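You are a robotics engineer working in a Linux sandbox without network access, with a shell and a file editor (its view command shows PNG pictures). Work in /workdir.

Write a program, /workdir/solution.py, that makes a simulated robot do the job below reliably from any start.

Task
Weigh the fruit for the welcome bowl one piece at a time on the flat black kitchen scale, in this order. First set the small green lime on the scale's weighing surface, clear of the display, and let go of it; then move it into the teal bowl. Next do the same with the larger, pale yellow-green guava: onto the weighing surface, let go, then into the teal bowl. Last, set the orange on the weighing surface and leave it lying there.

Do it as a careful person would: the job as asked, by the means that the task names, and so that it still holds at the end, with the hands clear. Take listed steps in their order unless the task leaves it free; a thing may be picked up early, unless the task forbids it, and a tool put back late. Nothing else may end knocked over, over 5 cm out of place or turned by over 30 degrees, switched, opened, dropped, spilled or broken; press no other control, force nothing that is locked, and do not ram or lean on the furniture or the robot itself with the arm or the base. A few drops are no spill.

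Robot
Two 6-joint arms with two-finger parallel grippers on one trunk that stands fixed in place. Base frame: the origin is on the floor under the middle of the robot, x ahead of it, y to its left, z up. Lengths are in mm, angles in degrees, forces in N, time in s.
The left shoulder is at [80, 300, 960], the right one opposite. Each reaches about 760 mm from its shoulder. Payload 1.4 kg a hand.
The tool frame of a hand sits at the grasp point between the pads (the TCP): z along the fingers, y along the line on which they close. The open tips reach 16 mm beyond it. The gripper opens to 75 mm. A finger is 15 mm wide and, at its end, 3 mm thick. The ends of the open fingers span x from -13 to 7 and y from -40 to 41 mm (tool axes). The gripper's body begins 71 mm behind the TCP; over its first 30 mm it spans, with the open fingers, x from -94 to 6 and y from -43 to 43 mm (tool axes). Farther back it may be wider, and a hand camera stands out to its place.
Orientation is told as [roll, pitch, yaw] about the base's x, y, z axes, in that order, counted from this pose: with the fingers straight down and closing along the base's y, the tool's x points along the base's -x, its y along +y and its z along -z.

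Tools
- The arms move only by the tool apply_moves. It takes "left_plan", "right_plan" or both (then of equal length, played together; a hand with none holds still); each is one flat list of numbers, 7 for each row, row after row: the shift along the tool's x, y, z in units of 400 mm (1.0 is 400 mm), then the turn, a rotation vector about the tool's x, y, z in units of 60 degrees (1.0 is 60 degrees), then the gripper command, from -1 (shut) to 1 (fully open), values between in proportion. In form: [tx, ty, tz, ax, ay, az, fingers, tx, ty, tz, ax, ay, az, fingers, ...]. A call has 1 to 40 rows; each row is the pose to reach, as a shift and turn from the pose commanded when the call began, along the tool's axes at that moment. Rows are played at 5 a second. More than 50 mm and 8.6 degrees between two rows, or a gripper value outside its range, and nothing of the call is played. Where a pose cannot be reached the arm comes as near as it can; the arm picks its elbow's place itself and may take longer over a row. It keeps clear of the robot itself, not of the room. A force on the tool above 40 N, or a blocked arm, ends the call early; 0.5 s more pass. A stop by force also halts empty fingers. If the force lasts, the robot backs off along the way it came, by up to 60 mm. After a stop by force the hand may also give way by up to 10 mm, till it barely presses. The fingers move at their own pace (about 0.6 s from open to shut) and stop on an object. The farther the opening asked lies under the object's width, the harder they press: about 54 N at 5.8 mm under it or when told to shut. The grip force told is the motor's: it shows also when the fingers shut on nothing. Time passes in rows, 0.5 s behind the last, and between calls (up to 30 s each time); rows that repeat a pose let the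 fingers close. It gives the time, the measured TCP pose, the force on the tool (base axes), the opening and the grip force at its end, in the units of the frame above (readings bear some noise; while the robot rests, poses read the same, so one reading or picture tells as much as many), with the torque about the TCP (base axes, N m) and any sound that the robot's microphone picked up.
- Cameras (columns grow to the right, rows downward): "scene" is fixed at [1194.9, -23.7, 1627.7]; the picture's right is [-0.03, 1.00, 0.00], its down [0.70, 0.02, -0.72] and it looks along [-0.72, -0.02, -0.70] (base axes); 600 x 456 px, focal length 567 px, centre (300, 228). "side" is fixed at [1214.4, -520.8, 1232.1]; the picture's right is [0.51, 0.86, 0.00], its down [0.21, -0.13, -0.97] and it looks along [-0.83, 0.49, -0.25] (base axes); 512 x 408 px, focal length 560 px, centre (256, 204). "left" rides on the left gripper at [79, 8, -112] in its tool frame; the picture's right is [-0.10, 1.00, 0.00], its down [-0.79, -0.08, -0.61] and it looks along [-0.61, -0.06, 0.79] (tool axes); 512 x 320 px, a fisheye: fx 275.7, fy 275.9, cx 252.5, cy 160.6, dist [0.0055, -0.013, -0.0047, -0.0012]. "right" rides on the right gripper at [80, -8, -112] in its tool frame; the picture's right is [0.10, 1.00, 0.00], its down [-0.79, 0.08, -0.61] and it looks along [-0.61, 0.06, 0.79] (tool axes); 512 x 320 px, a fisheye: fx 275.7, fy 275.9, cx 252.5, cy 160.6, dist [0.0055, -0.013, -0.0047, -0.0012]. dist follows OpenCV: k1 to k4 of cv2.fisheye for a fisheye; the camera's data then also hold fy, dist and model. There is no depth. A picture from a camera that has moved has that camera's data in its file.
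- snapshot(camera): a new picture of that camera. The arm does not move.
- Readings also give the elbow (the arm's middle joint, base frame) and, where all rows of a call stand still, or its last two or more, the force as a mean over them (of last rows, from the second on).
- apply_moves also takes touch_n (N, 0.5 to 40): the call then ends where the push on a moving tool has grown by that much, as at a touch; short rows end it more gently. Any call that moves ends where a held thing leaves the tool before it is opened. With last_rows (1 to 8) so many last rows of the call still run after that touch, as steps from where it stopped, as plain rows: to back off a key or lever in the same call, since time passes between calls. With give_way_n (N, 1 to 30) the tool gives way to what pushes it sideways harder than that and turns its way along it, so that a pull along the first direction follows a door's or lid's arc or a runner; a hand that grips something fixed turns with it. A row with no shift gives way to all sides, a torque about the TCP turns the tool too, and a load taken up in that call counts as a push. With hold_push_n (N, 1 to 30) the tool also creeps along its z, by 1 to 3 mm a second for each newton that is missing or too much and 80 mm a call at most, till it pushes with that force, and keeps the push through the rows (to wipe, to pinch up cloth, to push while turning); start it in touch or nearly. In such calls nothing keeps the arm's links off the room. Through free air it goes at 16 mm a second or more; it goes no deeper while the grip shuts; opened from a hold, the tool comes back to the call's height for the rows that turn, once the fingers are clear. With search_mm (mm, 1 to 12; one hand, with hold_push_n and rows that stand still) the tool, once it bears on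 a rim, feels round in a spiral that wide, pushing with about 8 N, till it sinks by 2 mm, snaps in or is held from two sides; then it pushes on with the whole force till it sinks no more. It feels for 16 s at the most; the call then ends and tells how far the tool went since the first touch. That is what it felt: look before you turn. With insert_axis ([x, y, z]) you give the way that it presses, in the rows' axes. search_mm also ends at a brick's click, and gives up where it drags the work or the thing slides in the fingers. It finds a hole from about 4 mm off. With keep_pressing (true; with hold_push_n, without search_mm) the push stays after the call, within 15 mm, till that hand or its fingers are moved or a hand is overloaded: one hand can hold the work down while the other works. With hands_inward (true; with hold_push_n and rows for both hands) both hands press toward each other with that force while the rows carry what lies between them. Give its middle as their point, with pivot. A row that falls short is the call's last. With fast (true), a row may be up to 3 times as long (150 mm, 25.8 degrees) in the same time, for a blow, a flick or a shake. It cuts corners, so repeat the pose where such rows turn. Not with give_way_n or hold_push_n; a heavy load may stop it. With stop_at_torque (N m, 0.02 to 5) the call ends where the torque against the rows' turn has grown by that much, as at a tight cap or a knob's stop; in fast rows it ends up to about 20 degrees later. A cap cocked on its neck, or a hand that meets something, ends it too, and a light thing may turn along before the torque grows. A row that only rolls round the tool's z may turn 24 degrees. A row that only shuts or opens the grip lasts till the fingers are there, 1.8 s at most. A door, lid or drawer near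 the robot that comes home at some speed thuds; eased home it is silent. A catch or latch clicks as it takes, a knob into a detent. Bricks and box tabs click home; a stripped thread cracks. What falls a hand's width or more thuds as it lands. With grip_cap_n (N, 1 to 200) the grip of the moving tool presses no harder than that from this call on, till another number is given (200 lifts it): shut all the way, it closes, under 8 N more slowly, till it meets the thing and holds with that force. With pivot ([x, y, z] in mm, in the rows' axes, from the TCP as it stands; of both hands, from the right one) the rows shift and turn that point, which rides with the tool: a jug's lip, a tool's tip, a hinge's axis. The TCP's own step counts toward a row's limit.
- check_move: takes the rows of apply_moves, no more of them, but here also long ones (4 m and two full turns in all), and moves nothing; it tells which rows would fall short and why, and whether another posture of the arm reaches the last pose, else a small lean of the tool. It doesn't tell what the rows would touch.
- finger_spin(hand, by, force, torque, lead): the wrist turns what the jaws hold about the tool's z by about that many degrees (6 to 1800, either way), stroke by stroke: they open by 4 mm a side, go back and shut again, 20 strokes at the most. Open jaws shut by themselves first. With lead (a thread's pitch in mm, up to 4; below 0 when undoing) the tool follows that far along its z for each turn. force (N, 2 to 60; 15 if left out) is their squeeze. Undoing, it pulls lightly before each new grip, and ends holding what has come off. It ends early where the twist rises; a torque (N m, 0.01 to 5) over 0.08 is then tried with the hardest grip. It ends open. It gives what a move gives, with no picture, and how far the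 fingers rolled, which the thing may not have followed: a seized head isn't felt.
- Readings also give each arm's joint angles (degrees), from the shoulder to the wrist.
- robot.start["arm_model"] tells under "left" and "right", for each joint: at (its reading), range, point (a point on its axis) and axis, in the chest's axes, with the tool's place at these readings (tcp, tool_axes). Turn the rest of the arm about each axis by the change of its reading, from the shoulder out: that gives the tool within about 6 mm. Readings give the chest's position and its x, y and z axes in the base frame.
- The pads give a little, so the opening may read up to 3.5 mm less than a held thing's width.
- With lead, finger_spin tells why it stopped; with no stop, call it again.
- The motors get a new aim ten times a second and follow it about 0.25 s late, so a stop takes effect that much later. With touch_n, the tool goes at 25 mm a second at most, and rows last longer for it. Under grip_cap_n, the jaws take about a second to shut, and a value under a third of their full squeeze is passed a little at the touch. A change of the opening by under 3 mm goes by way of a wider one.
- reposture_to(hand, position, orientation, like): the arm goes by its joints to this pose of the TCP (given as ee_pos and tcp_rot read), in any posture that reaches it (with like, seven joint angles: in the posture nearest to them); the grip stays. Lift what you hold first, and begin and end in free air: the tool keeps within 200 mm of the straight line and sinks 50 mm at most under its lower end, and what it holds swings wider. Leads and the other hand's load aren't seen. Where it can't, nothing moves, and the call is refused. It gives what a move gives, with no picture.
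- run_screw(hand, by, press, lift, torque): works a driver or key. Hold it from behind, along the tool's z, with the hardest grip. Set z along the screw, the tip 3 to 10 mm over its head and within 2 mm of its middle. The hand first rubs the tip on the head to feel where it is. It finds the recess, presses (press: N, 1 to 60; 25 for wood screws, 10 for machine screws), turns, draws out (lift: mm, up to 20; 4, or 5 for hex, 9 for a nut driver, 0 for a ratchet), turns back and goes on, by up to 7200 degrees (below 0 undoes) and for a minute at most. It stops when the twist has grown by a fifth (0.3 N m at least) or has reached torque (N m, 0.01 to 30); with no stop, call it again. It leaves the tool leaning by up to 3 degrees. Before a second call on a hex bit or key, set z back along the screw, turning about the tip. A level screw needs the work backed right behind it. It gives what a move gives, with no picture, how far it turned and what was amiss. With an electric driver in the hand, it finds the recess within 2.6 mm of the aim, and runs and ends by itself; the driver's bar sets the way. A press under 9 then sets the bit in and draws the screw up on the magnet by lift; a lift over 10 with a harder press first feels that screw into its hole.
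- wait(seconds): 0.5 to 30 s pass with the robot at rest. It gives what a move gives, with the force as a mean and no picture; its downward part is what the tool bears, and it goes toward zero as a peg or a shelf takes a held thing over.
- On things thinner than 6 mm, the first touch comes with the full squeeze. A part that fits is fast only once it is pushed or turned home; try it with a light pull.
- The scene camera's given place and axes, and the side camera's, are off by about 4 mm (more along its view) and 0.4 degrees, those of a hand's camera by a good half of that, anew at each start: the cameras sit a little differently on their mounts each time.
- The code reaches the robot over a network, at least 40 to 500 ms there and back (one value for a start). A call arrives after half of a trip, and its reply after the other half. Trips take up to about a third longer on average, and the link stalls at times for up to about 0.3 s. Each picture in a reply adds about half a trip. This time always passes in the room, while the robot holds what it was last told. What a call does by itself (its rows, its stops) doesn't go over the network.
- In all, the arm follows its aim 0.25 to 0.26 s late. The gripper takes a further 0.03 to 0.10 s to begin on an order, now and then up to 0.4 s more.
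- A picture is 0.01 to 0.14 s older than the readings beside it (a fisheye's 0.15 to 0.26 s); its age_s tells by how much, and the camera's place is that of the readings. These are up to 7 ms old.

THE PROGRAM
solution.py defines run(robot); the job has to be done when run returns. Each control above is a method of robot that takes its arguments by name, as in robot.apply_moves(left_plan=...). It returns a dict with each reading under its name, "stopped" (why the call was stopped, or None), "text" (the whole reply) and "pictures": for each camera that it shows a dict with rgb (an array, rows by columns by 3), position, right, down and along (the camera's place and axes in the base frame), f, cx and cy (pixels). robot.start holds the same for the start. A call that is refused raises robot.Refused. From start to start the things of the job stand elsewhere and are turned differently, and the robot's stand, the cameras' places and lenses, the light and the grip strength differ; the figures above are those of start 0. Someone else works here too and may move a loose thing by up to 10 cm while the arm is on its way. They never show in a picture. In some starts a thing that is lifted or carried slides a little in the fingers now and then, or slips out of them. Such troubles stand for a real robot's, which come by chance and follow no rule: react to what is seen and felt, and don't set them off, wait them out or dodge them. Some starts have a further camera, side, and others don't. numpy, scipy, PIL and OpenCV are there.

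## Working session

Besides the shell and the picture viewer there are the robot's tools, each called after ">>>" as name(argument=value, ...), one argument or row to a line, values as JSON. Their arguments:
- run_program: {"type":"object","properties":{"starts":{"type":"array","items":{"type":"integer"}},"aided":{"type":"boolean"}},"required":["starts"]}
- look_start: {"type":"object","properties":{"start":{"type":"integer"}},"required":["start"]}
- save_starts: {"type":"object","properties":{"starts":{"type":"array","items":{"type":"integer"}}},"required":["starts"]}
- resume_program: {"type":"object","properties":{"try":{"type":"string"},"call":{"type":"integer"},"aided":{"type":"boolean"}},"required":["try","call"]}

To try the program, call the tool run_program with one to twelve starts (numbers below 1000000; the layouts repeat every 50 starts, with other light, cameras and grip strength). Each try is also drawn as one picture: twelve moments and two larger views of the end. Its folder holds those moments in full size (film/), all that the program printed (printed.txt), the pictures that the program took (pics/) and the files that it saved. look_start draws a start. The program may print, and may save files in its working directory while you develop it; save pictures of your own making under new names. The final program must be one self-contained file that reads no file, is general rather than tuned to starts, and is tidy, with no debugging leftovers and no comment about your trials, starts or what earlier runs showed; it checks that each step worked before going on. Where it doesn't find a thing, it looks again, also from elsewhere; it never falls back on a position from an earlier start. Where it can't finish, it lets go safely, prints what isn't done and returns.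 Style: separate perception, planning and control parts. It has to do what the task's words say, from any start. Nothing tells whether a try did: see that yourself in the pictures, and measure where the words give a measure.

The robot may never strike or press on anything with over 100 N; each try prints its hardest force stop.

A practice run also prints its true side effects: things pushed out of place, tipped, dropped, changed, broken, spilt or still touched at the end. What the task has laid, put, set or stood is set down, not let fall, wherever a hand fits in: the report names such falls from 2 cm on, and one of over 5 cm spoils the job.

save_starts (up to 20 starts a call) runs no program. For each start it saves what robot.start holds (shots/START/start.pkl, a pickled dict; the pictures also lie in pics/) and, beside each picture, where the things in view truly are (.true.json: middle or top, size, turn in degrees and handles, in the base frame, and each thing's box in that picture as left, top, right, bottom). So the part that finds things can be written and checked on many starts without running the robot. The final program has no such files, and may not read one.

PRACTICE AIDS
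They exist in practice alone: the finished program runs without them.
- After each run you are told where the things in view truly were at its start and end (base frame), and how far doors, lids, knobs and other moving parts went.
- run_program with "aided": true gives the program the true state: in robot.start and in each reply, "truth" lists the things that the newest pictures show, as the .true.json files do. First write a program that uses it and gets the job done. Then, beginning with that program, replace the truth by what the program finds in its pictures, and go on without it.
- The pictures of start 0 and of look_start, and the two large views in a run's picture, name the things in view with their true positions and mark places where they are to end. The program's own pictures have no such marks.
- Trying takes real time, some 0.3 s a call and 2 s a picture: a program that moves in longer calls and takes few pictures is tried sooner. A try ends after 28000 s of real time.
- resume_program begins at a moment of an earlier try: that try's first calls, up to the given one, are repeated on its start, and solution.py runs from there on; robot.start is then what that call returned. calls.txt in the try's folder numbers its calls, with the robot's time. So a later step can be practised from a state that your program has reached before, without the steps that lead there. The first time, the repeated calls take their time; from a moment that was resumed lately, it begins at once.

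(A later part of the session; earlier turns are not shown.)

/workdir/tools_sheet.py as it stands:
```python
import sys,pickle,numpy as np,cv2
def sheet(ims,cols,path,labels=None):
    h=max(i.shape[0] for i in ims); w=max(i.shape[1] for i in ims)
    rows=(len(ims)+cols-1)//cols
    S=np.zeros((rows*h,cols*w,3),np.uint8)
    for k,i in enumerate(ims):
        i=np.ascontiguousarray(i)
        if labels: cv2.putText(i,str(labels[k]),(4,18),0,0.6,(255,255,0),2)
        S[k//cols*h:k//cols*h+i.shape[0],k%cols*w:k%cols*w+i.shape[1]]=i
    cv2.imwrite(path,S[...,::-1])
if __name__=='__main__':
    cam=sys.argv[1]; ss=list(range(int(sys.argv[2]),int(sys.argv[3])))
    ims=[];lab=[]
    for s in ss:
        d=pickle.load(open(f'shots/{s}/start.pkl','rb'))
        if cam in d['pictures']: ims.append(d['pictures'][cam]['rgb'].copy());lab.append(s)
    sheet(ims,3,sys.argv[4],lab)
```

View /workdir/runs/009_start1/film.png

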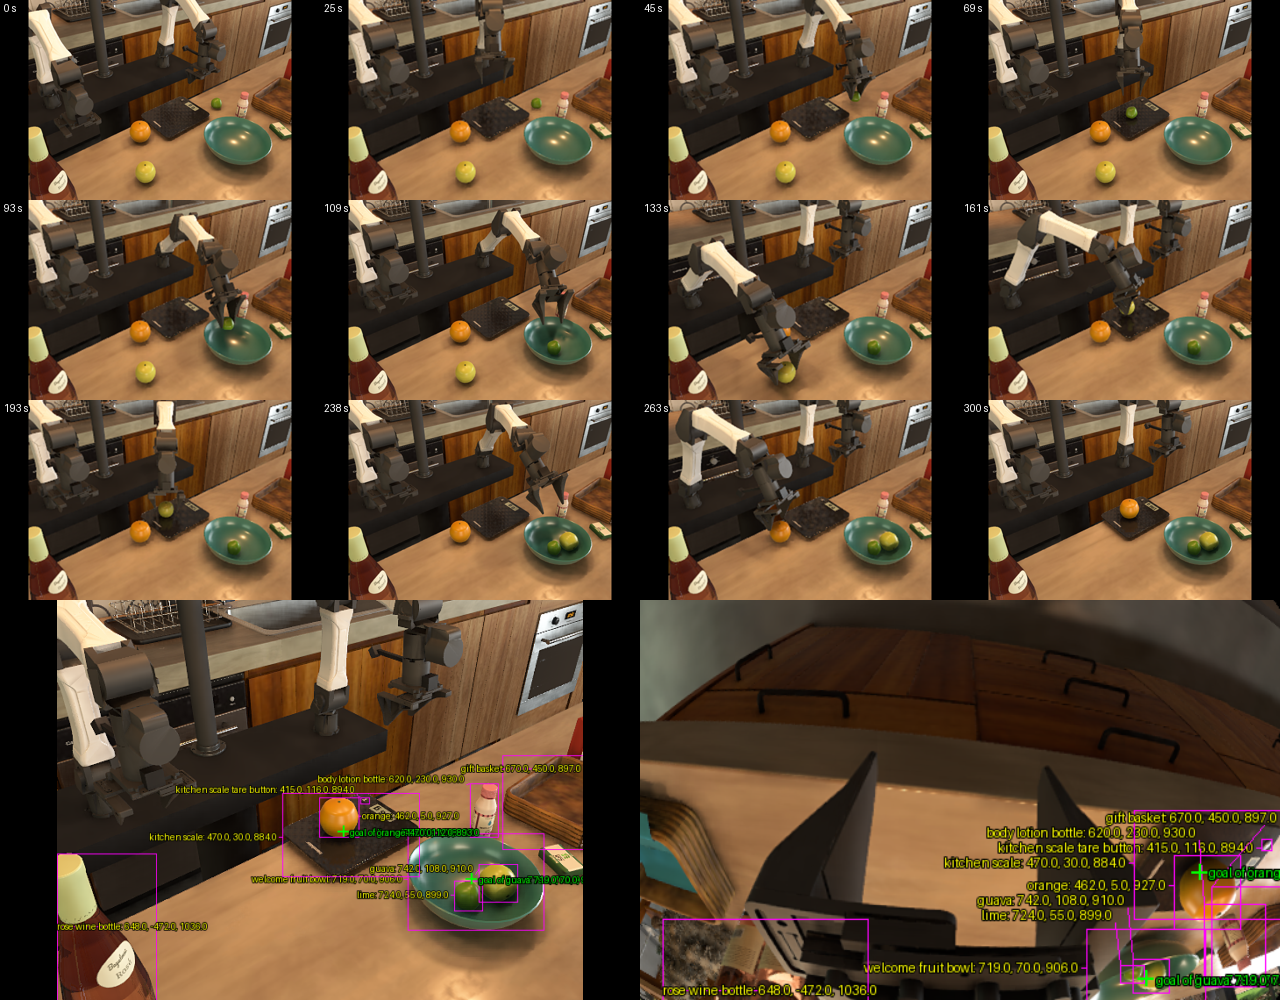

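```bash
cd /workdir && ls runs/009_start1 | head -80 | tr '\n' ' '; cut -c1-190 runs/009_start1/log.txt
```

```text
calls.txt film film.png log.txt pics printed.txt solution.py v003.jpg v004.jpg v006.jpg v008.jpg v011.jpg v013.jpg v014.jpg v016.jpg v019.jpg v021.jpg v025.jpg v026.jpg v029.jpg v035.jpg v037.jpg v038.jpg v040.jpg v043.jpg v045.jpg v049.jpg v050.jpg v052.jpg v057.jpg v058.jpg v060.jpg v061.jpg v062.jpg v065.jpg v068.jpg v071.jpg v077.jpg v078.jpg v080.jpg v081.jpg v084.jpg v089.jpg v091.jpg v092.jpg v095.jpg v099.jpg v101.jpg v106.jpg v107.jpg v109.jpg v110.jpg v113.jpg v119.jpg v121.jpg v122.jpg v123.jpg v125.jpg v126.jpg v128.jpg v129.jpg v130.jpg v133.jpg v137.jpg v139.jpg v144.jpg v145.jpg v147.jpg v152.jpg v154.jpg    2.6   #3 look scene scale*[15,-11] bowl*[10,-12] bottle*[11,-11] lime*[14,-12,1] guava*[11,-6,0] orange*[14,-7,1]
   2.6   #4 look side scale*[10,-4] bowl*[6,-4] bottle*[6,-4] lime*[9,-4,1] guava*[8,-2,0] orange*[9,-2,0]
   7.8    #5 moved 193 miss [ 0.9  0.2 -1.1] lag [-0.2 -0.5  0.1  0.1 -0.3 -0.2]
   7.8   #6 look right scale*[6,-4] bowl*[3,-5] bottle[3,-5] lime*[5,-5,0] guava*[5,-2,0] orange*[5,-3,0]
  12.2    #7 moved 124 miss [2.6 0.4 0.8] lag [-0.1 -0.8  0.5  0.3  0.3  0.2]
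  12.2   #8 look right scale*[5,-4] bowl*[3,-5] bottle[3,-5] lime*[4,-5,1] guava*[4,-3,0] orange[5,-3,0]
  17.3    #9 moved 311 miss [-1.   0.5  0.5] lag [ 0.1  0.3 -0.1 -0.3 -0.1  0.2]
  20.2    #10 moved 191 miss [1.2 0.2 0.3] lag [ 0.  -0.7  0.8 -0.4 -0.  -0.1]
  20.2   #11 look left scale*[3,-3] bowl*[1,-4] bottle[1,-4] lime*[3,-4,0] guava[3,-2,0] orange*[3,-3,0]
  24.8    #12 moved 122 miss [-0.9 -0.8 -0.2] lag [ 0.1 -0.6  0.5  0.2 -0.3 -0.4]
  24.8   #13 look left scale*[3,-3] bowl*[1,-4] bottle[1,-4] lime[3,-3,0] guava*[3,-2,0] orange*[3,-2,0]
  24.8 ==== TRANSFER lime scale
  24.8  find lime scale
  24.8   #14 look scene scale*[4,-3] bowl*[2,-4] bottle*[2,-4] lime*[3,-4,0] guava*[3,-2,1] orange*[4,-2,0]
  24.8 == pick lime scale
  24.8  stance left at [519.3 204.5 893.3] tilt30 yaw-0 roll-0 bend78 off[0.  0.  8.5] way[-0.5  0.1  0.9] c4
  30.0    #15 moved 197 miss [-0.7  0.9  1.7] lag [-0.2  1.  -0.8  0.5 -0.2 -0. ]
  30.0   #16 look left scale*[2,-2] bowl*[1,-4] bottle[1,-3] lime*[2,-2,0] guava*[2,-1,1] orange*[2,-2,0]
  32.7   #17 open 67.0
  35.2    #18 moved 54 miss [ 1.8 -1.   1.6] lag [-0.3 -0.7 -0.3  0.5 -0.2 -0. ]
  35.2   #18 reached, miss [-2.5 -0.6 -0.4] F [0.3, 0.3, 1.3] w 67.0
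  35.2   #19 look left scale*[2,-2] bowl*[1,-4] bottle[1,-3] lime*[2,-2,0] guava*[2,-2,1] orange[2,-2,0]
  38.6    #20 moved 44 miss [ 0.1 -1.2  0.6] lag [-0.2 -0.7  0.7  0.4 -0.1 -0.1]
  38.6   #20 reached, miss [-0.6 -1.2 -0.3] F [-5.3, 0.7, -1.1] w 67.0
  38.6   #21 look left scale[2,-3] bowl[0,-4] bottle[1,-3] lime*[2,-2,0] guava*[2,-2,1] orange[2,-2,0]
  38.6   #21 reached, miss [-2.   0.2 -1.1] F [-5.3, 0.7, -1.1] w 67.0
  42.7   #22 shut 39.5 17.5
  44.5    #23 moved 29 miss [ 0.3 -0.6  0.5] lag [-0.1  1.1  0.2 -0.2 -0.1  0. ]
  44.5 == put scale [ 0.7 -0.   7.1]
  44.5  stance left at [471.9   9.5 911.5] tilt30 yaw-0 roll-0 bend62 off[ 0.7 -0.   7.1] way[-0.3  0.2  0.9] c0
  48.3    #24 moved 199 miss [-1.4  0.2 -0.6] lag [ 0.1 -0.6  0.6  0.2  0.  -0.1]
  48.3   #25 look scene scale*[2,-3] bowl*[1,-4] bottle*[1,-3] guava*[2,-1,1] orange*[3,-2,0]
  48.3    in hand [ 0.7 -0.   7.1] -> [ 3.5 -0.   5.2]
  48.3   #26 look left scale*[2,-2] bowl*[0,-4] bottle[0,-2] guava[2,-1,1] orange*[2,-1,0]
  52.3    #27 moved 42 miss [ 4.  -1.4  5.9] lag [ 0.  -0.3  0.1  0.7 -0.1 -0. ]
  53.8    #28 moved 7 miss [-1.  -0.2  0.1] lag [-0.   1.2  0.4  0.7  0.1  0.1]
  53.8   #28 reached, miss [ 0.5 -0.7 -0.5] F [0.1, -0.3, -2.8] w 39.5
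  53.8    in hand [ 3.5 -0.   5.2] -> [ 2.  -0.2 10.6]
  53.8   #29 look left scale*[2,-2] bowl*[0,-4] bottle[1,-2] guava[2,-1,1] orange*[2,-1,0]
  56.4    #30 moved 11 miss [-1.2  2.3 -5.1] lag [-0.1 -0.5 -0.4  0.8  0.1  0.1]
  57.9    #31 moved 6 miss [-0.2  0.9  0.3] lag [-0.  -0.6 -0.   0.2  0.2  0.2]
  57.9   #31 reached, miss [ 0.5  0.6 -0.6] F [2.6, -1.4, 2.6] w 39.5
  59.4   #32 open 59.5
  62.1    #33 moved 71 miss [-0.3  0.5 -3.1] lag [-0.   0.6  1.  -0.9  0.2 -0.1]
  62.1   #33 reached, miss [2.  0.3 2.4] F [-0.2, 0.1, -2.4] w 59.5
  64.0   #35 look left scale*[2,-3] bowl*[0,-5] bottle[0,-3] lime*[1,0,1] guava*[2,-1,1] orange*[2,-2,0]
  67.0   #37 look left scale*[3,-3] bowl*[1,-4] bottle[1,-3] lime*[2,0,1] guava*[2,-1,1] orange*[3,-2,0]
  67.0  rests on scale [470.7   8.9 912.3]
  67.0 ==== TRANSFER lime bowl
  67.0  find lime bowl
  67.0   #38 look scene scale*[3,-3] bowl*[1,-4] bottle*[1,-3] lime*[3,-1,0] guava*[2,-1,1] orange*[3,-2,0]
  67.0 == pick lime bowl
  67.0  stance left at [471.8   8.  911.4] tilt25 yaw-0 roll-0 bend52 off[0.  0.  8.5] way[-0.3  0.2  0.9] c4
  72.5    #39 moved 29 miss [ 0.3 -0.6 -1.5] lag [ 0.  -0.6  0.8 -0.7 -0.1  0.1]
  72.5   #40 look left scale*[3,-3] bowl*[1,-4] bottle[1,-3] lime*[3,-1,0] guava*[2,-1,1] orange*[3,-1,0]
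  75.3   #41 open 67.7
  77.8    #42 moved 58 miss [ 0.   0.7 -3.1] lag [-0.1 -0.6 -0.7  0.7 -0.3 -0. ]
  77.8   #42 reached, miss [1.7 0.5 2.7] F [-0.1, 0.0, 1.8] w 67.7
  77.8   #43 look left scale*[2,-2] bowl*[1,-4] bottle[1,-3] lime*[3,-1,1] guava*[2,-1,1] orange*[3,-1,0]
  81.0    #44 moved 47 miss [ 1.  -0.6  0.6] lag [ 0.  -1.1  0.2  0.  -0.2 -0.1]
  81.0   #44 reached, miss [-1.3  0.1 -0. ] F [-0.6, -0.8, 2.1] w 67.7
  81.0   #45 look left scale*[2,-2] bowl*[1,-4] bottle[1,-2] lime*[3,0,1] guava*[2,-1,1] orange[2,-1,0]
  81.0   #45 reached, miss [-1.6 -0.1 -0.2] F [-0.6, -0.8, 2.1] w 67.7
  85.2   #46 shut 39.0 19.0
  87.1    #47 moved 29 miss [ 1.3 -0.8  3.7] lag [ 0.   1.1  0.3 -0.2 -0.1 -0. ]
  87.1 == put bowl [-3.9  0.   5.2]
  87.1  stance left at [701.6  75.  907.9] tilt51 yaw0 roll0 bend14 off[-3.9  0.   5.2] way[-0.6  0.2  0.8] c52
  92.8    #48 moved 221 miss [1.3 1.4 5.1] lag [-0.2 -0.4  0.3  0.6 -0.  -0.1]
  92.8   #49 look scene scale*[3,-2] bowl*[1,-4] bottle[1,-2] guava*[2,-1,1] orange*[3,-1,0]
  92.8    in hand [-3.9  0.   5.2] -> [-7.8  0.7  9.5]
  92.8   #50 look left scale[2,-2] bowl*[0,-4] bottle[0,-3] guava*[2,-1,1] orange[2,-1,0]
  98.5    #51 moved 49 miss [ 1.7 -1.5  1.9] lag [-0.3 -0.7  0.9  0.9 -0.7 -0.3]
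  98.5   #51 reached, miss [-2.8 -0.3  0.9] F [-9.4, 2.0, -0.9] w 39.0
  98.5    in hand [-7.8  0.7  9.5] -> [-7.8  0.7  9.5]
  98.5   #52 look left scale[2,-2] bowl[0,-4] bottle[0,-3] guava*[2,-1,1] orange[2,-1,0]
 101.2    #53 moved 16 miss [-0.4  0.2 -0.7] lag [-0.1 -0.3  0.1  0.3 -0.3 -0.1]
 101.2   #53 reached, miss [ 0.8 -0.1 -0. ] F [12.0, -3.0, 0.9] w 39.0
 103.1   #54 open 58.9
 105.8    #55 moved 70 miss [-4.1 -0.9 -5.5] lag [-0.1  1.2 -0.5  0.4 -0.2 -0.3]
 105.8   #55 reached, miss [ 6.3 -2.9  0.5] F [1.9, -1.9, 0.2] w 58.9
 107.7   #57 look left scale[2,-3] bowl*[0,-4] bottle[0,-3] lime[-4,11,4] guava*[2,-1,1] orange[2,-1,0]
 107.7  find lime
 107.7   #58 look scene scale*[2,-2] bowl*[0,-3] bottle[0,-2] lime*[-2,1,-1] guava*[2,0,1] orange*[2,0,0]
 111.8   #60 look left scale[2,-2] bowl*[0,-3] bottle[0,-2] lime[-2,2,-1] guava*[2,0,1] orange[2,0,0]
 111.8  find lime
 111.8   #61 look scene scale*[2,-2] bowl*[0,-3] bottle[0,-2] lime*[-3,3,-1] guava*[2,0,1] orange*[3,0,0]
 111.8  rests on bowl [721.4  57.7 898.1]
 111.8 ==== TRANSFER guava scale
 111.8  find guava scale
 111.8   #62 look scene scale*[3,-2] bowl*[0,-3] bottle[0,-2] lime*[-3,3,-1] guava*[2,0,1] orange*[3,0,0]
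 111.8 == pick guava scale
 111.8  stance right at [ 633.9 -226.7  905.4] tilt35 yaw0 roll0 bend41 off[-3.  0.  0.] way[-0.6 -0.1  0.8] c1
 120.2    #63 moved 415 miss [-1.   0.6 -0.4] lag [-0.  -0.4 -0.4  0.3  0.5  0.5]
 123.7    #64 moved 271 miss [0.1 0.6 1.1] lag [-0.1 -0.7  0.6  0.3  0.2 -0. ]
 123.7   #65 look right scale[3,-2] bowl*[1,-3] bottle[0,-2] lime[-2,3,-1] guava*[2,0,1] orange*[3,-1,0]
 126.9   #66 open 75.0
 129.4    #67 moved 59 miss [-2.4  0.2 -0.9] lag [-0.2 -0.9  0.7 -0.3 -0.3 -0.1]
 129.4   #67 reached, miss [ 2.5  0.5 -0.6] F [2.0, -0.4, 1.2] w 75.0
 129.4   #68 look right scale[3,-2] bowl*[1,-3] bottle[0,-2] lime[-2,3,-1] guava*[3,0,1] orange[3,-1,0]
 132.7    #69 moved 44 miss [ 0.8 -0.3  2.9] lag [-0.2 -0.9  1.  -0.3 -0.2 -0.1]
 134.2    #70 moved 3 miss [-3.5  1.2 -4.8] lag [-0.   0.3  0.2 -0.3 -0.1 -0.1]
 134.2   #70 reached, miss [5.5 1.7 2.1] F [10.4, 0.6, 1.4] w 75.0
 134.2   #71 look right scale[3,-2] bowl[1,-3] bottle[0,-2] lime[-2,3,-1] guava*[3,0,1] orange[3,-1,0]
 136.9    #72 moved 3 miss [ 2.5 -0.4  2.3] lag [0.1 0.4 0.1 0.2 0.1 0. ]
 138.4    #73 moved 3 miss [-0.7 -0.7 -0.2] lag [0.  0.4 0.1 0.1 0.1 0.2]
 138.4   #73 reached, miss [ 0.8 -0.6 -0.3] F [2.2, 0.5, -0.1] w 75.0
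 141.5   #74 shut 52.0 16.2
 143.4    #75 moved 29 miss [ 4.5  0.8 13.6] lag [-0.   1.3  0.8  0.2 -0.   0.2]
 143.4 == put scale [-2.2 -0.  -0.1]
 143.4  stance right at [473.1   9.6 921.7] tilt30 yaw0 roll0 bend57 off[-2.2 -0.  -0.1] way[-0.3 -0.2  0.9] c0
 148.4    #76 moved 283 miss [1.7 1.4 5. ] lag [-0.1 -0.5  0.4  0.6 -0.1  0.1]
 148.4   #77 look scene scale*[3,-2] bowl*[1,-3] bottle*[0,-2] lime*[-2,2,-1] orange*[4,-1,0]
 148.4    in hand [-2.2 -0.  -0.1] -> [-9.4  0.9 19.4]
 148.4   #78 look right scale*[3,-3] bowl*[1,-3] bottle[0,-2] lime[-2,2,-1] orange*[4,-1,0]
 148.4  stance right at [473.3   9.5 921.7] tilt30 yaw-0 roll-0 bend60 off[-9.4  0.9 19.4] way[-0.3 -0.2  0.9] c0
 152.2    #79 moved 25 miss [-1.3  0.4 -5.2] lag [-0.1  1.3 -0.4  0.6  0.1 -0.1]
 152.2   #80 look scene scale*[3,-3] bowl*[1,-3] bottle*[0,-2] lime*[-2,3,-2] orange*[4,-1,0]
 152.2    in hand [-9.4  0.9 19.4] -> [-10.6   1.4  22.1]
 152.2   #81 look right scale*[4,-3] bowl*[1,-3] bottle[0,-2] lime[-2,3,-2] orange*[4,-1,0]
 156.4    #82 moved 42 miss [3.6 0.8 2.2] lag [ 0.2 -0.4 -0.1  1.   0.4  0.2]
 157.8    #83 moved 4 miss [ 1.6 -1.   3.1] lag [ 0.1 -0.2  0.3  0.9  0.4 -0.1]
 157.8   #83 reached, miss [-2.2 -1.7 -2.3] F [-1.5, -0.7, -1.3] w 52.0
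 157.8    in hand [-10.6   1.4  22.1] -> [-10.6   1.6  22.3]
 157.8   #84 look right scale*[3,-2] bowl*[1,-3] bottle[0,-2] lime[-2,3,-2] orange*[4,-1,0]
 160.8    #85 moved 13 miss [ 1.2 -0.4  0.4] lag [ 0.1 -0.3 -0.1  1.1  0.1 -0.1]
 160.8   #85 reached, miss [-0.9 -1.  -0. ] F [-0.1, -0.3, 0.8] w 52.0
 162.6   #86 open 74.0
 165.3    #87 moved 71 miss [-2.4 -2.1 -4.8] lag [ 0.   1.2 -0.   0.  -0.3 -0.1]
 165.3   #87 reached, miss [ 5.1 -0.2  2.6] F [-0.9, 0.0, -2.2] w 74.0
 167.1   #89 look right scale*[4,-2] bowl*[2,-2] bottle[1,-1] lime[-1,4,-2] guava*[5,-1,0] orange*[5,-1,0]
 170.4   #91 look right scale*[5,-2] bowl*[2,-2] bottle[1,-1] lime[-1,4,-2] guava*[5,-1,0] orange*[5,-1,0]
 170.4  rests on scale [455.7  -2.7 921.9]
 170.4 ==== TRANSFER guava bowl
 170.4  find guava bowl
 170.4   #92 look scene scale*[5,-2] bowl*[2,-2] bottle*[1,-1] lime*[0,3,-2] guava*[4,-1,0] orange*[5,-1,0]
 170.4 == pick guava bowl
 170.4  stance left at [455.4  -3.3 921.9] tilt25 yaw-0 roll-0 bend55 off[-3.  0.  0.] way[-0.3  0.3  0.9] c0
 177.7    #93 moved 312 miss [-0.5 -0.2 -3.4] lag [ 0.4  0.5  0.  -0.4 -0.1  0.1]
 181.6    #94 moved 297 miss [-0.3  0.3  0.1] lag [ 0.1 -0.1 -0.4  0.7  0.1 -0.1]
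 181.6   #95 look left scale*[4,-1] bowl*[2,-2] bottle[1,-1] lime*[2,-1,4] guava*[4,-1,0] orange*[5,0,0]
 185.1   #96 open 75.0
 187.6    #97 moved 55 miss [-0.8 -0.3 -5.9] lag [ 0.2 -0.8 -0.4  0.4  0.4 -0.4]
 189.1    #98 moved 6 miss [0.5 0.5 2.8] lag [ 0.1 -0.4 -0.4  0.3  0.1 -0.5]
 189.1   #98 reached, miss [-1.3  0.7 -2.5] F [-0.3, 0.8, -0.1] w 75.0
 189.1   #99 look left scale*[4,-1] bowl[2,-2] bottle[1,-1] lime*[91,-4,-9] guava*[4,-1,0] orange[5,-1,0]
 192.9    #100 moved 42 miss [ 0.1 -0.8 -1.7] lag [ 0.  -0.7 -0.2  0.3 -0.2 -0.3]
 192.9   #100 reached, miss [ 0.2 -0.6  1.8] F [-0.5, 0.5, 2.1] w 75.0
 192.9   #101 look left scale*[5,-1] bowl*[-16,80] bottle[1,-1] lime[92,-4,-9] guava*[4,-1,0] orange[5,-1,0]
 195.9    #102 moved 3 miss [ 0.3  0.2 -0.2] lag [-0.  -1.   0.1 -0.1 -0.2 -0. ]
 195.9   #102 reached, miss [-0.   0.3  0.3] F [0.9, -1.5, 1.7] w 75.0
 198.7   #103 shut 51.4 16.4
 200.6    #104 moved 30 miss [ 0.6 -0.4  3.9] lag [-0.1  1.4  0.5 -0.  -0.1 -0. ]
 200.6 == put bowl [-4.5  0.  -2.4]
 200.6  stance left at [684.7 140.9 918.1] tilt51 yaw-23 roll-20 bend28 off[-4.5  0.  -2.4] way[-0.6 -0.1  0.8] c33
 207.1    #105 moved 248 miss [ 0.5  0.7 -2.2] lag [-0.1 -1.4  0.2 -0.1  0.4  0.5]
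 207.1   #106 look scene scale*[5,-2] bowl*[2,-2] bottle*[1,-1] lime*[-2,7,-5] orange*[5,-1,0]
 207.1    in hand [-4.5  0.  -2.4] -> [-3.9 -0.5 -3.2]
 207.1   #107 look left scale[5,-2] bowl*[1,-1] bottle[1,-1] lime*[1,2,0] orange[5,-1,0]
 207.1  stance left at [672.9  94.8 927.5] tilt48 yaw8 roll8 bend25 off[-3.9 -0.5 -3.2] way[-0.5  0.3  0.8] c53
 214.2    #108 moved 25 miss [ 3.3 -2.5  3.4] lag [-0.2  1.2  0.8  0.8 -0.5 -0.6]
 214.2   #109 look scene scale*[5,-2] bowl*[2,-1] bottle*[1,-1] lime*[1,2,0] orange*[5,-1,0]
 214.2    in hand [-3.9 -0.5 -3.2] -> [-12.4  -1.   15.8]
 214.2   #110 look left scale[5,-2] bowl*[2,-1] bottle[1,-1] lime[0,2,0] orange[5,-1,0]
 220.6    #111 moved 42 miss [ 1.3 -0.1 10. ] lag [ 0.1 -0.3  0.4  0.6  0.6 -0.4]
 222.1    #112 moved 10 miss [ 1.  -0.1  8.8] lag [ 0.   2.  -0.2  0.8  0.4  0.2]
 222.1   #112 reached, miss [-7.   2.5 -4.7] F [6.0, -1.8, -1.1] w 51.4
 222.1    in hand [-12.4  -1.   15.8] -> [-12.4  -1.   15.8]
 222.1   #113 look left scale[5,-2] bowl*[2,-2] bottle[1,-1] lime[1,2,0] orange[5,-1,0]
 224.9    #114 moved 11 miss [0.8 0.4 4.6] lag [-0.1  0.3 -0.2  1.5 -0.1 -0.3]
 226.4    #115 moved 5 miss [-0.6  0.3  1.1] lag [ 0.1  2.3 -0.5  1.6  0.5  0.1]
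 226.4   #115 reached, miss [-0.3  0.4 -1.1] F [4.3, -2.2, -2.0] w 51.4
 227.9   #116 open 74.1
 230.7    #117 moved 66 miss [ -3.2  -1.1 -11.5] lag [ 0.3  0.7  0.6 -1.2  0.2  0.5]
 230.7   #117 reached, miss [ 9.8 -5.   4.8] F [-0.4, 1.8, -1.9] w 74.1
 232.5   #119 look left scale[3,-1] bowl*[0,-1] bottle*[-1,0] lime*[1,1,2] guava*[-6,-1,7] orange[4,0,0]
 236.7   #121 look left scale[3,-1] bowl*[0,-1] bottle*[-1,1] lime*[1,0,2] guava[-6,-1,7] orange[3,0,0]
 236.7  find guava
 236.7   #122 look scene scale*[3,-1] bowl*[0,-1] bottle*[-1,1] lime*[1,0,2] guava[-6,-1,7] orange*[4,0,0]
 236.7   #123 look side scale*[3,-1] bowl*[0,0] bottle*[-1,0] lime*[1,0,2] guava*[2,4,5] orange[3,0,0]
 241.8   #125 look left scale[3,-1] bowl*[0,0] bottle*[-1,0] lime*[1,0,2] guava[2,4,5] orange[3,0,0]
 241.8  find guava
 241.8   #126 look scene scale*[3,-1] bowl*[-1,0] bottle*[-1,0] lime*[1,0,2] guava*[0,-2,4] orange*[3,0,0]
 246.2   #128 look left scale[3,-1] bowl*[-1,0] bottle*[-2,1] lime*[1,0,2] guava[0,-2,4] orange[3,0,0]
 246.2  find guava
 246.2   #129 look scene scale*[3,-1] bowl*[-1,0] bottle*[-2,1] lime*[1,0,2] guava*[0,-2,4] orange*[3,0,0]
 246.2  rests on bowl [741.9 105.6 914.2]
 246.2 ==== TRANSFER orange scale
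 246.2  find orange scale
 246.2   #130 look scene scale*[3,-1] bowl*[-1,0] bottle*[-2,1] lime*[1,0,2] guava*[0,-2,4] orange*[3,0,0]
 246.2 == pick orange scale
 246.2  stance right at [ 486.3 -141.9  909.2] tilt25 yaw0 roll0 bend73 off[-3.  0.  0.] way[-0.4 -0.1  0.9] c0
 254.8    #131 moved 377 miss [-12.7   1.   -4.2] lag [-0.3 -0.5 -0.4  0.2 -0.2  0.1]
 257.9    #132 moved 194 miss [-0.7 -0.8 -0.1] lag [-0.1 -0.5  0.2  0.6  0.1 -0. ]
 257.9   #133 look right scale*[3,-1] bowl[-1,0] bottle[-2,1] lime*[66,42,-7] guava[0,-2,4] orange*[3,0,0]
 260.8   #134 open 74.0
 263.3    #135 moved 57 miss [-2.5  1.2 -2.5] lag [ 0.1 -0.5 -0.6  0.6  0.1 -0. ]
 264.8    #136 moved 4 miss [-0.3  0.1  1.8] lag [-0.1 -0.6 -0.1  0.1  0.1  0.1]
 264.8   #136 reached, miss [-0.5  0.2 -1.7] F [-1.1, -0.2, 1.0] w 74.0
 264.8   #137 look right scale[3,-1] bowl[-1,0] bottle[-2,1] lime[66,42,-7] guava[0,-2,4] orange*[3,0,0]
 268.2    #138 moved 43 miss [1.9 0.3 0.2] lag [-0.  -0.6 -0.2  0.5  0.2  0. ]
 268.2   #138 reached, miss [-1.8 -0.4  0.6] F [-2.4, -0.4, 0.6] w 74.0
 268.2   #139 look right scale[3,-1] bowl[-1,0] bottle[-2,0] lime[66,42,-7] guava[0,-2,4] orange*[3,0,0]
 270.9    #140 moved 3 miss [-1.6 -0.1  0.6] lag [-0.1 -0.4  0.1  0.1  0.2 -0. ]
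 270.9   #140 reached, miss [ 1.1  0.5 -1.2] F [1.0, 0.4, 0.7] w 74.0
 272.8   #141 shut 66.5 18.8
 274.7    #142 moved 30 miss [2.6 0.8 7.4] lag [-0.1  1.2  0.4 -0.1  0.  -0. ]
 274.7 == put scale [-2.  -0.  -1.6]
 274.7  stance right at [473.1  10.9 927.5] tilt25 yaw0 roll0 bend44 off[-2.  -0.  -1.6] way[-0.2 -0.2  1. ] c0
 278.1    #143 moved 157 miss [4.2 3.1 8.2] lag [-0.2 -0.3  1.1  0.6 -0.3  0.2]
 278.1   #144 look scene scale*[3,-1] bowl*[-1,0] bottle*[-2,0] lime[66,42,-7] guava*[0,-2,4]
 278.1    in hand [-2.  -0.  -1.6] -> [-6.9  0.6 10.6]
 278.1   #145 look right scale*[3,-1] bowl*[-1,-1] bottle[-2,0] lime[66,42,-7] guava[0,-2,4]
 282.1    #146 moved 22 miss [1.8 1.2 2.3] lag [-0.2  1.5 -0.2  1.3 -0.2  0.1]
 282.1   #146 reached, miss [-2.9 -0.1 -1.2] F [2.1, 0.6, -0.6] w 66.5
 282.1    in hand [-6.9  0.6 10.6] -> [-7.4  0.8 11.7]
 282.1   #147 look right scale*[3,-1] bowl*[0,0] bottle[-2,1] lime[66,42,-7] guava[0,-2,4]
 285.1    #148 moved 14 miss [ 1.5 -0.4  1.9] lag [-0.1 -0.2  0.2  1.3  0.1  0.3]
 285.1   #148 reached, miss [-1.7 -1.2 -1.4] F [-2.1, -0.7, -1.3] w 66.5
 286.5   #149 open 75.1
 289.2    #150 moved 72 miss [-2.3 -1.4 -9.5] lag [-0.1  0.3  1.4 -1.  -0.4  0.2]
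 289.2   #150 reached, miss [6.5 0.3 7.5] F [1.0, 0.5, -2.4] w 75.1
 291.1   #152 look right scale*[3,-1] bowl*[0,0] bottle[-1,1] lime[66,43,-7] guava*[-10,-17,17] orange*[3,-1,1]
 294.4   #154 look right scale*[3,-1] bowl*[0,0] bottle[-1,1] lime[66,43,-7] guava*[-6,-15,14] orange*[2,-1,1]
 294.4  rests on scale [464.4   3.7 927.7]
 299.8    #155 moved 324 miss [ 1.6 -0.3 -1.9] lag [ 0.2  0.1  0.2 -0.6 -0.1 -0.1]
```

```bash
cd /workdir && cat > vs.py <<'E'
import sys,cv2
from tools_sheet import sheet
r=sys.argv[1]
import glob
d=glob.glob(f'runs/{r}*')[0]
ims=[cv2.imread(f'{d}/v{int(n):03d}.jpg')[...,::-1] for n in sys.argv[2:]]
sheet(ims,3 if len(ims)>4 else 2,'view/a.png')
E
python vs.py 009 21 26 29 50 52 57 71 78 99 101 107 110 119 133 139 145 152 154; ls runs/009_start1/pics | head -8; head -30 runs/009_start1/calls.txt | cut -c1-150
```

```text
000_left.json
000_left.png
000_right.json
000_right.png
000_scene.json
000_scene.png
000_side.json
000_side.png
1 1.2 s reposture_to
2 2.6 s reposture_to
3 3.0 s snapshot
4 4.3 s snapshot
5 7.8 s apply_moves
6 8.2 s snapshot
7 12.2 s apply_moves
8 12.6 s snapshot
9 17.3 s apply_moves
10 20.2 s apply_moves
11 20.6 s snapshot
12 24.8 s apply_moves
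13 25.2 s snapshot
14 26.3 s snapshot
15 30.0 s apply_moves
16 30.4 s snapshot
17 32.7 s apply_moves
18 35.2 s apply_moves
19 35.6 s snapshot
20 38.6 s apply_moves
21 39.0 s snapshot
22 42.7 s apply_moves
23 44.5 s apply_moves
24 48.3 s apply_moves
25 48.7 s snapshot
26 49.5 s snapshot
27 52.3 s apply_moves
28 53.8 s apply_moves
29 54.1 s snapshot
30 56.4 s apply_moves
```

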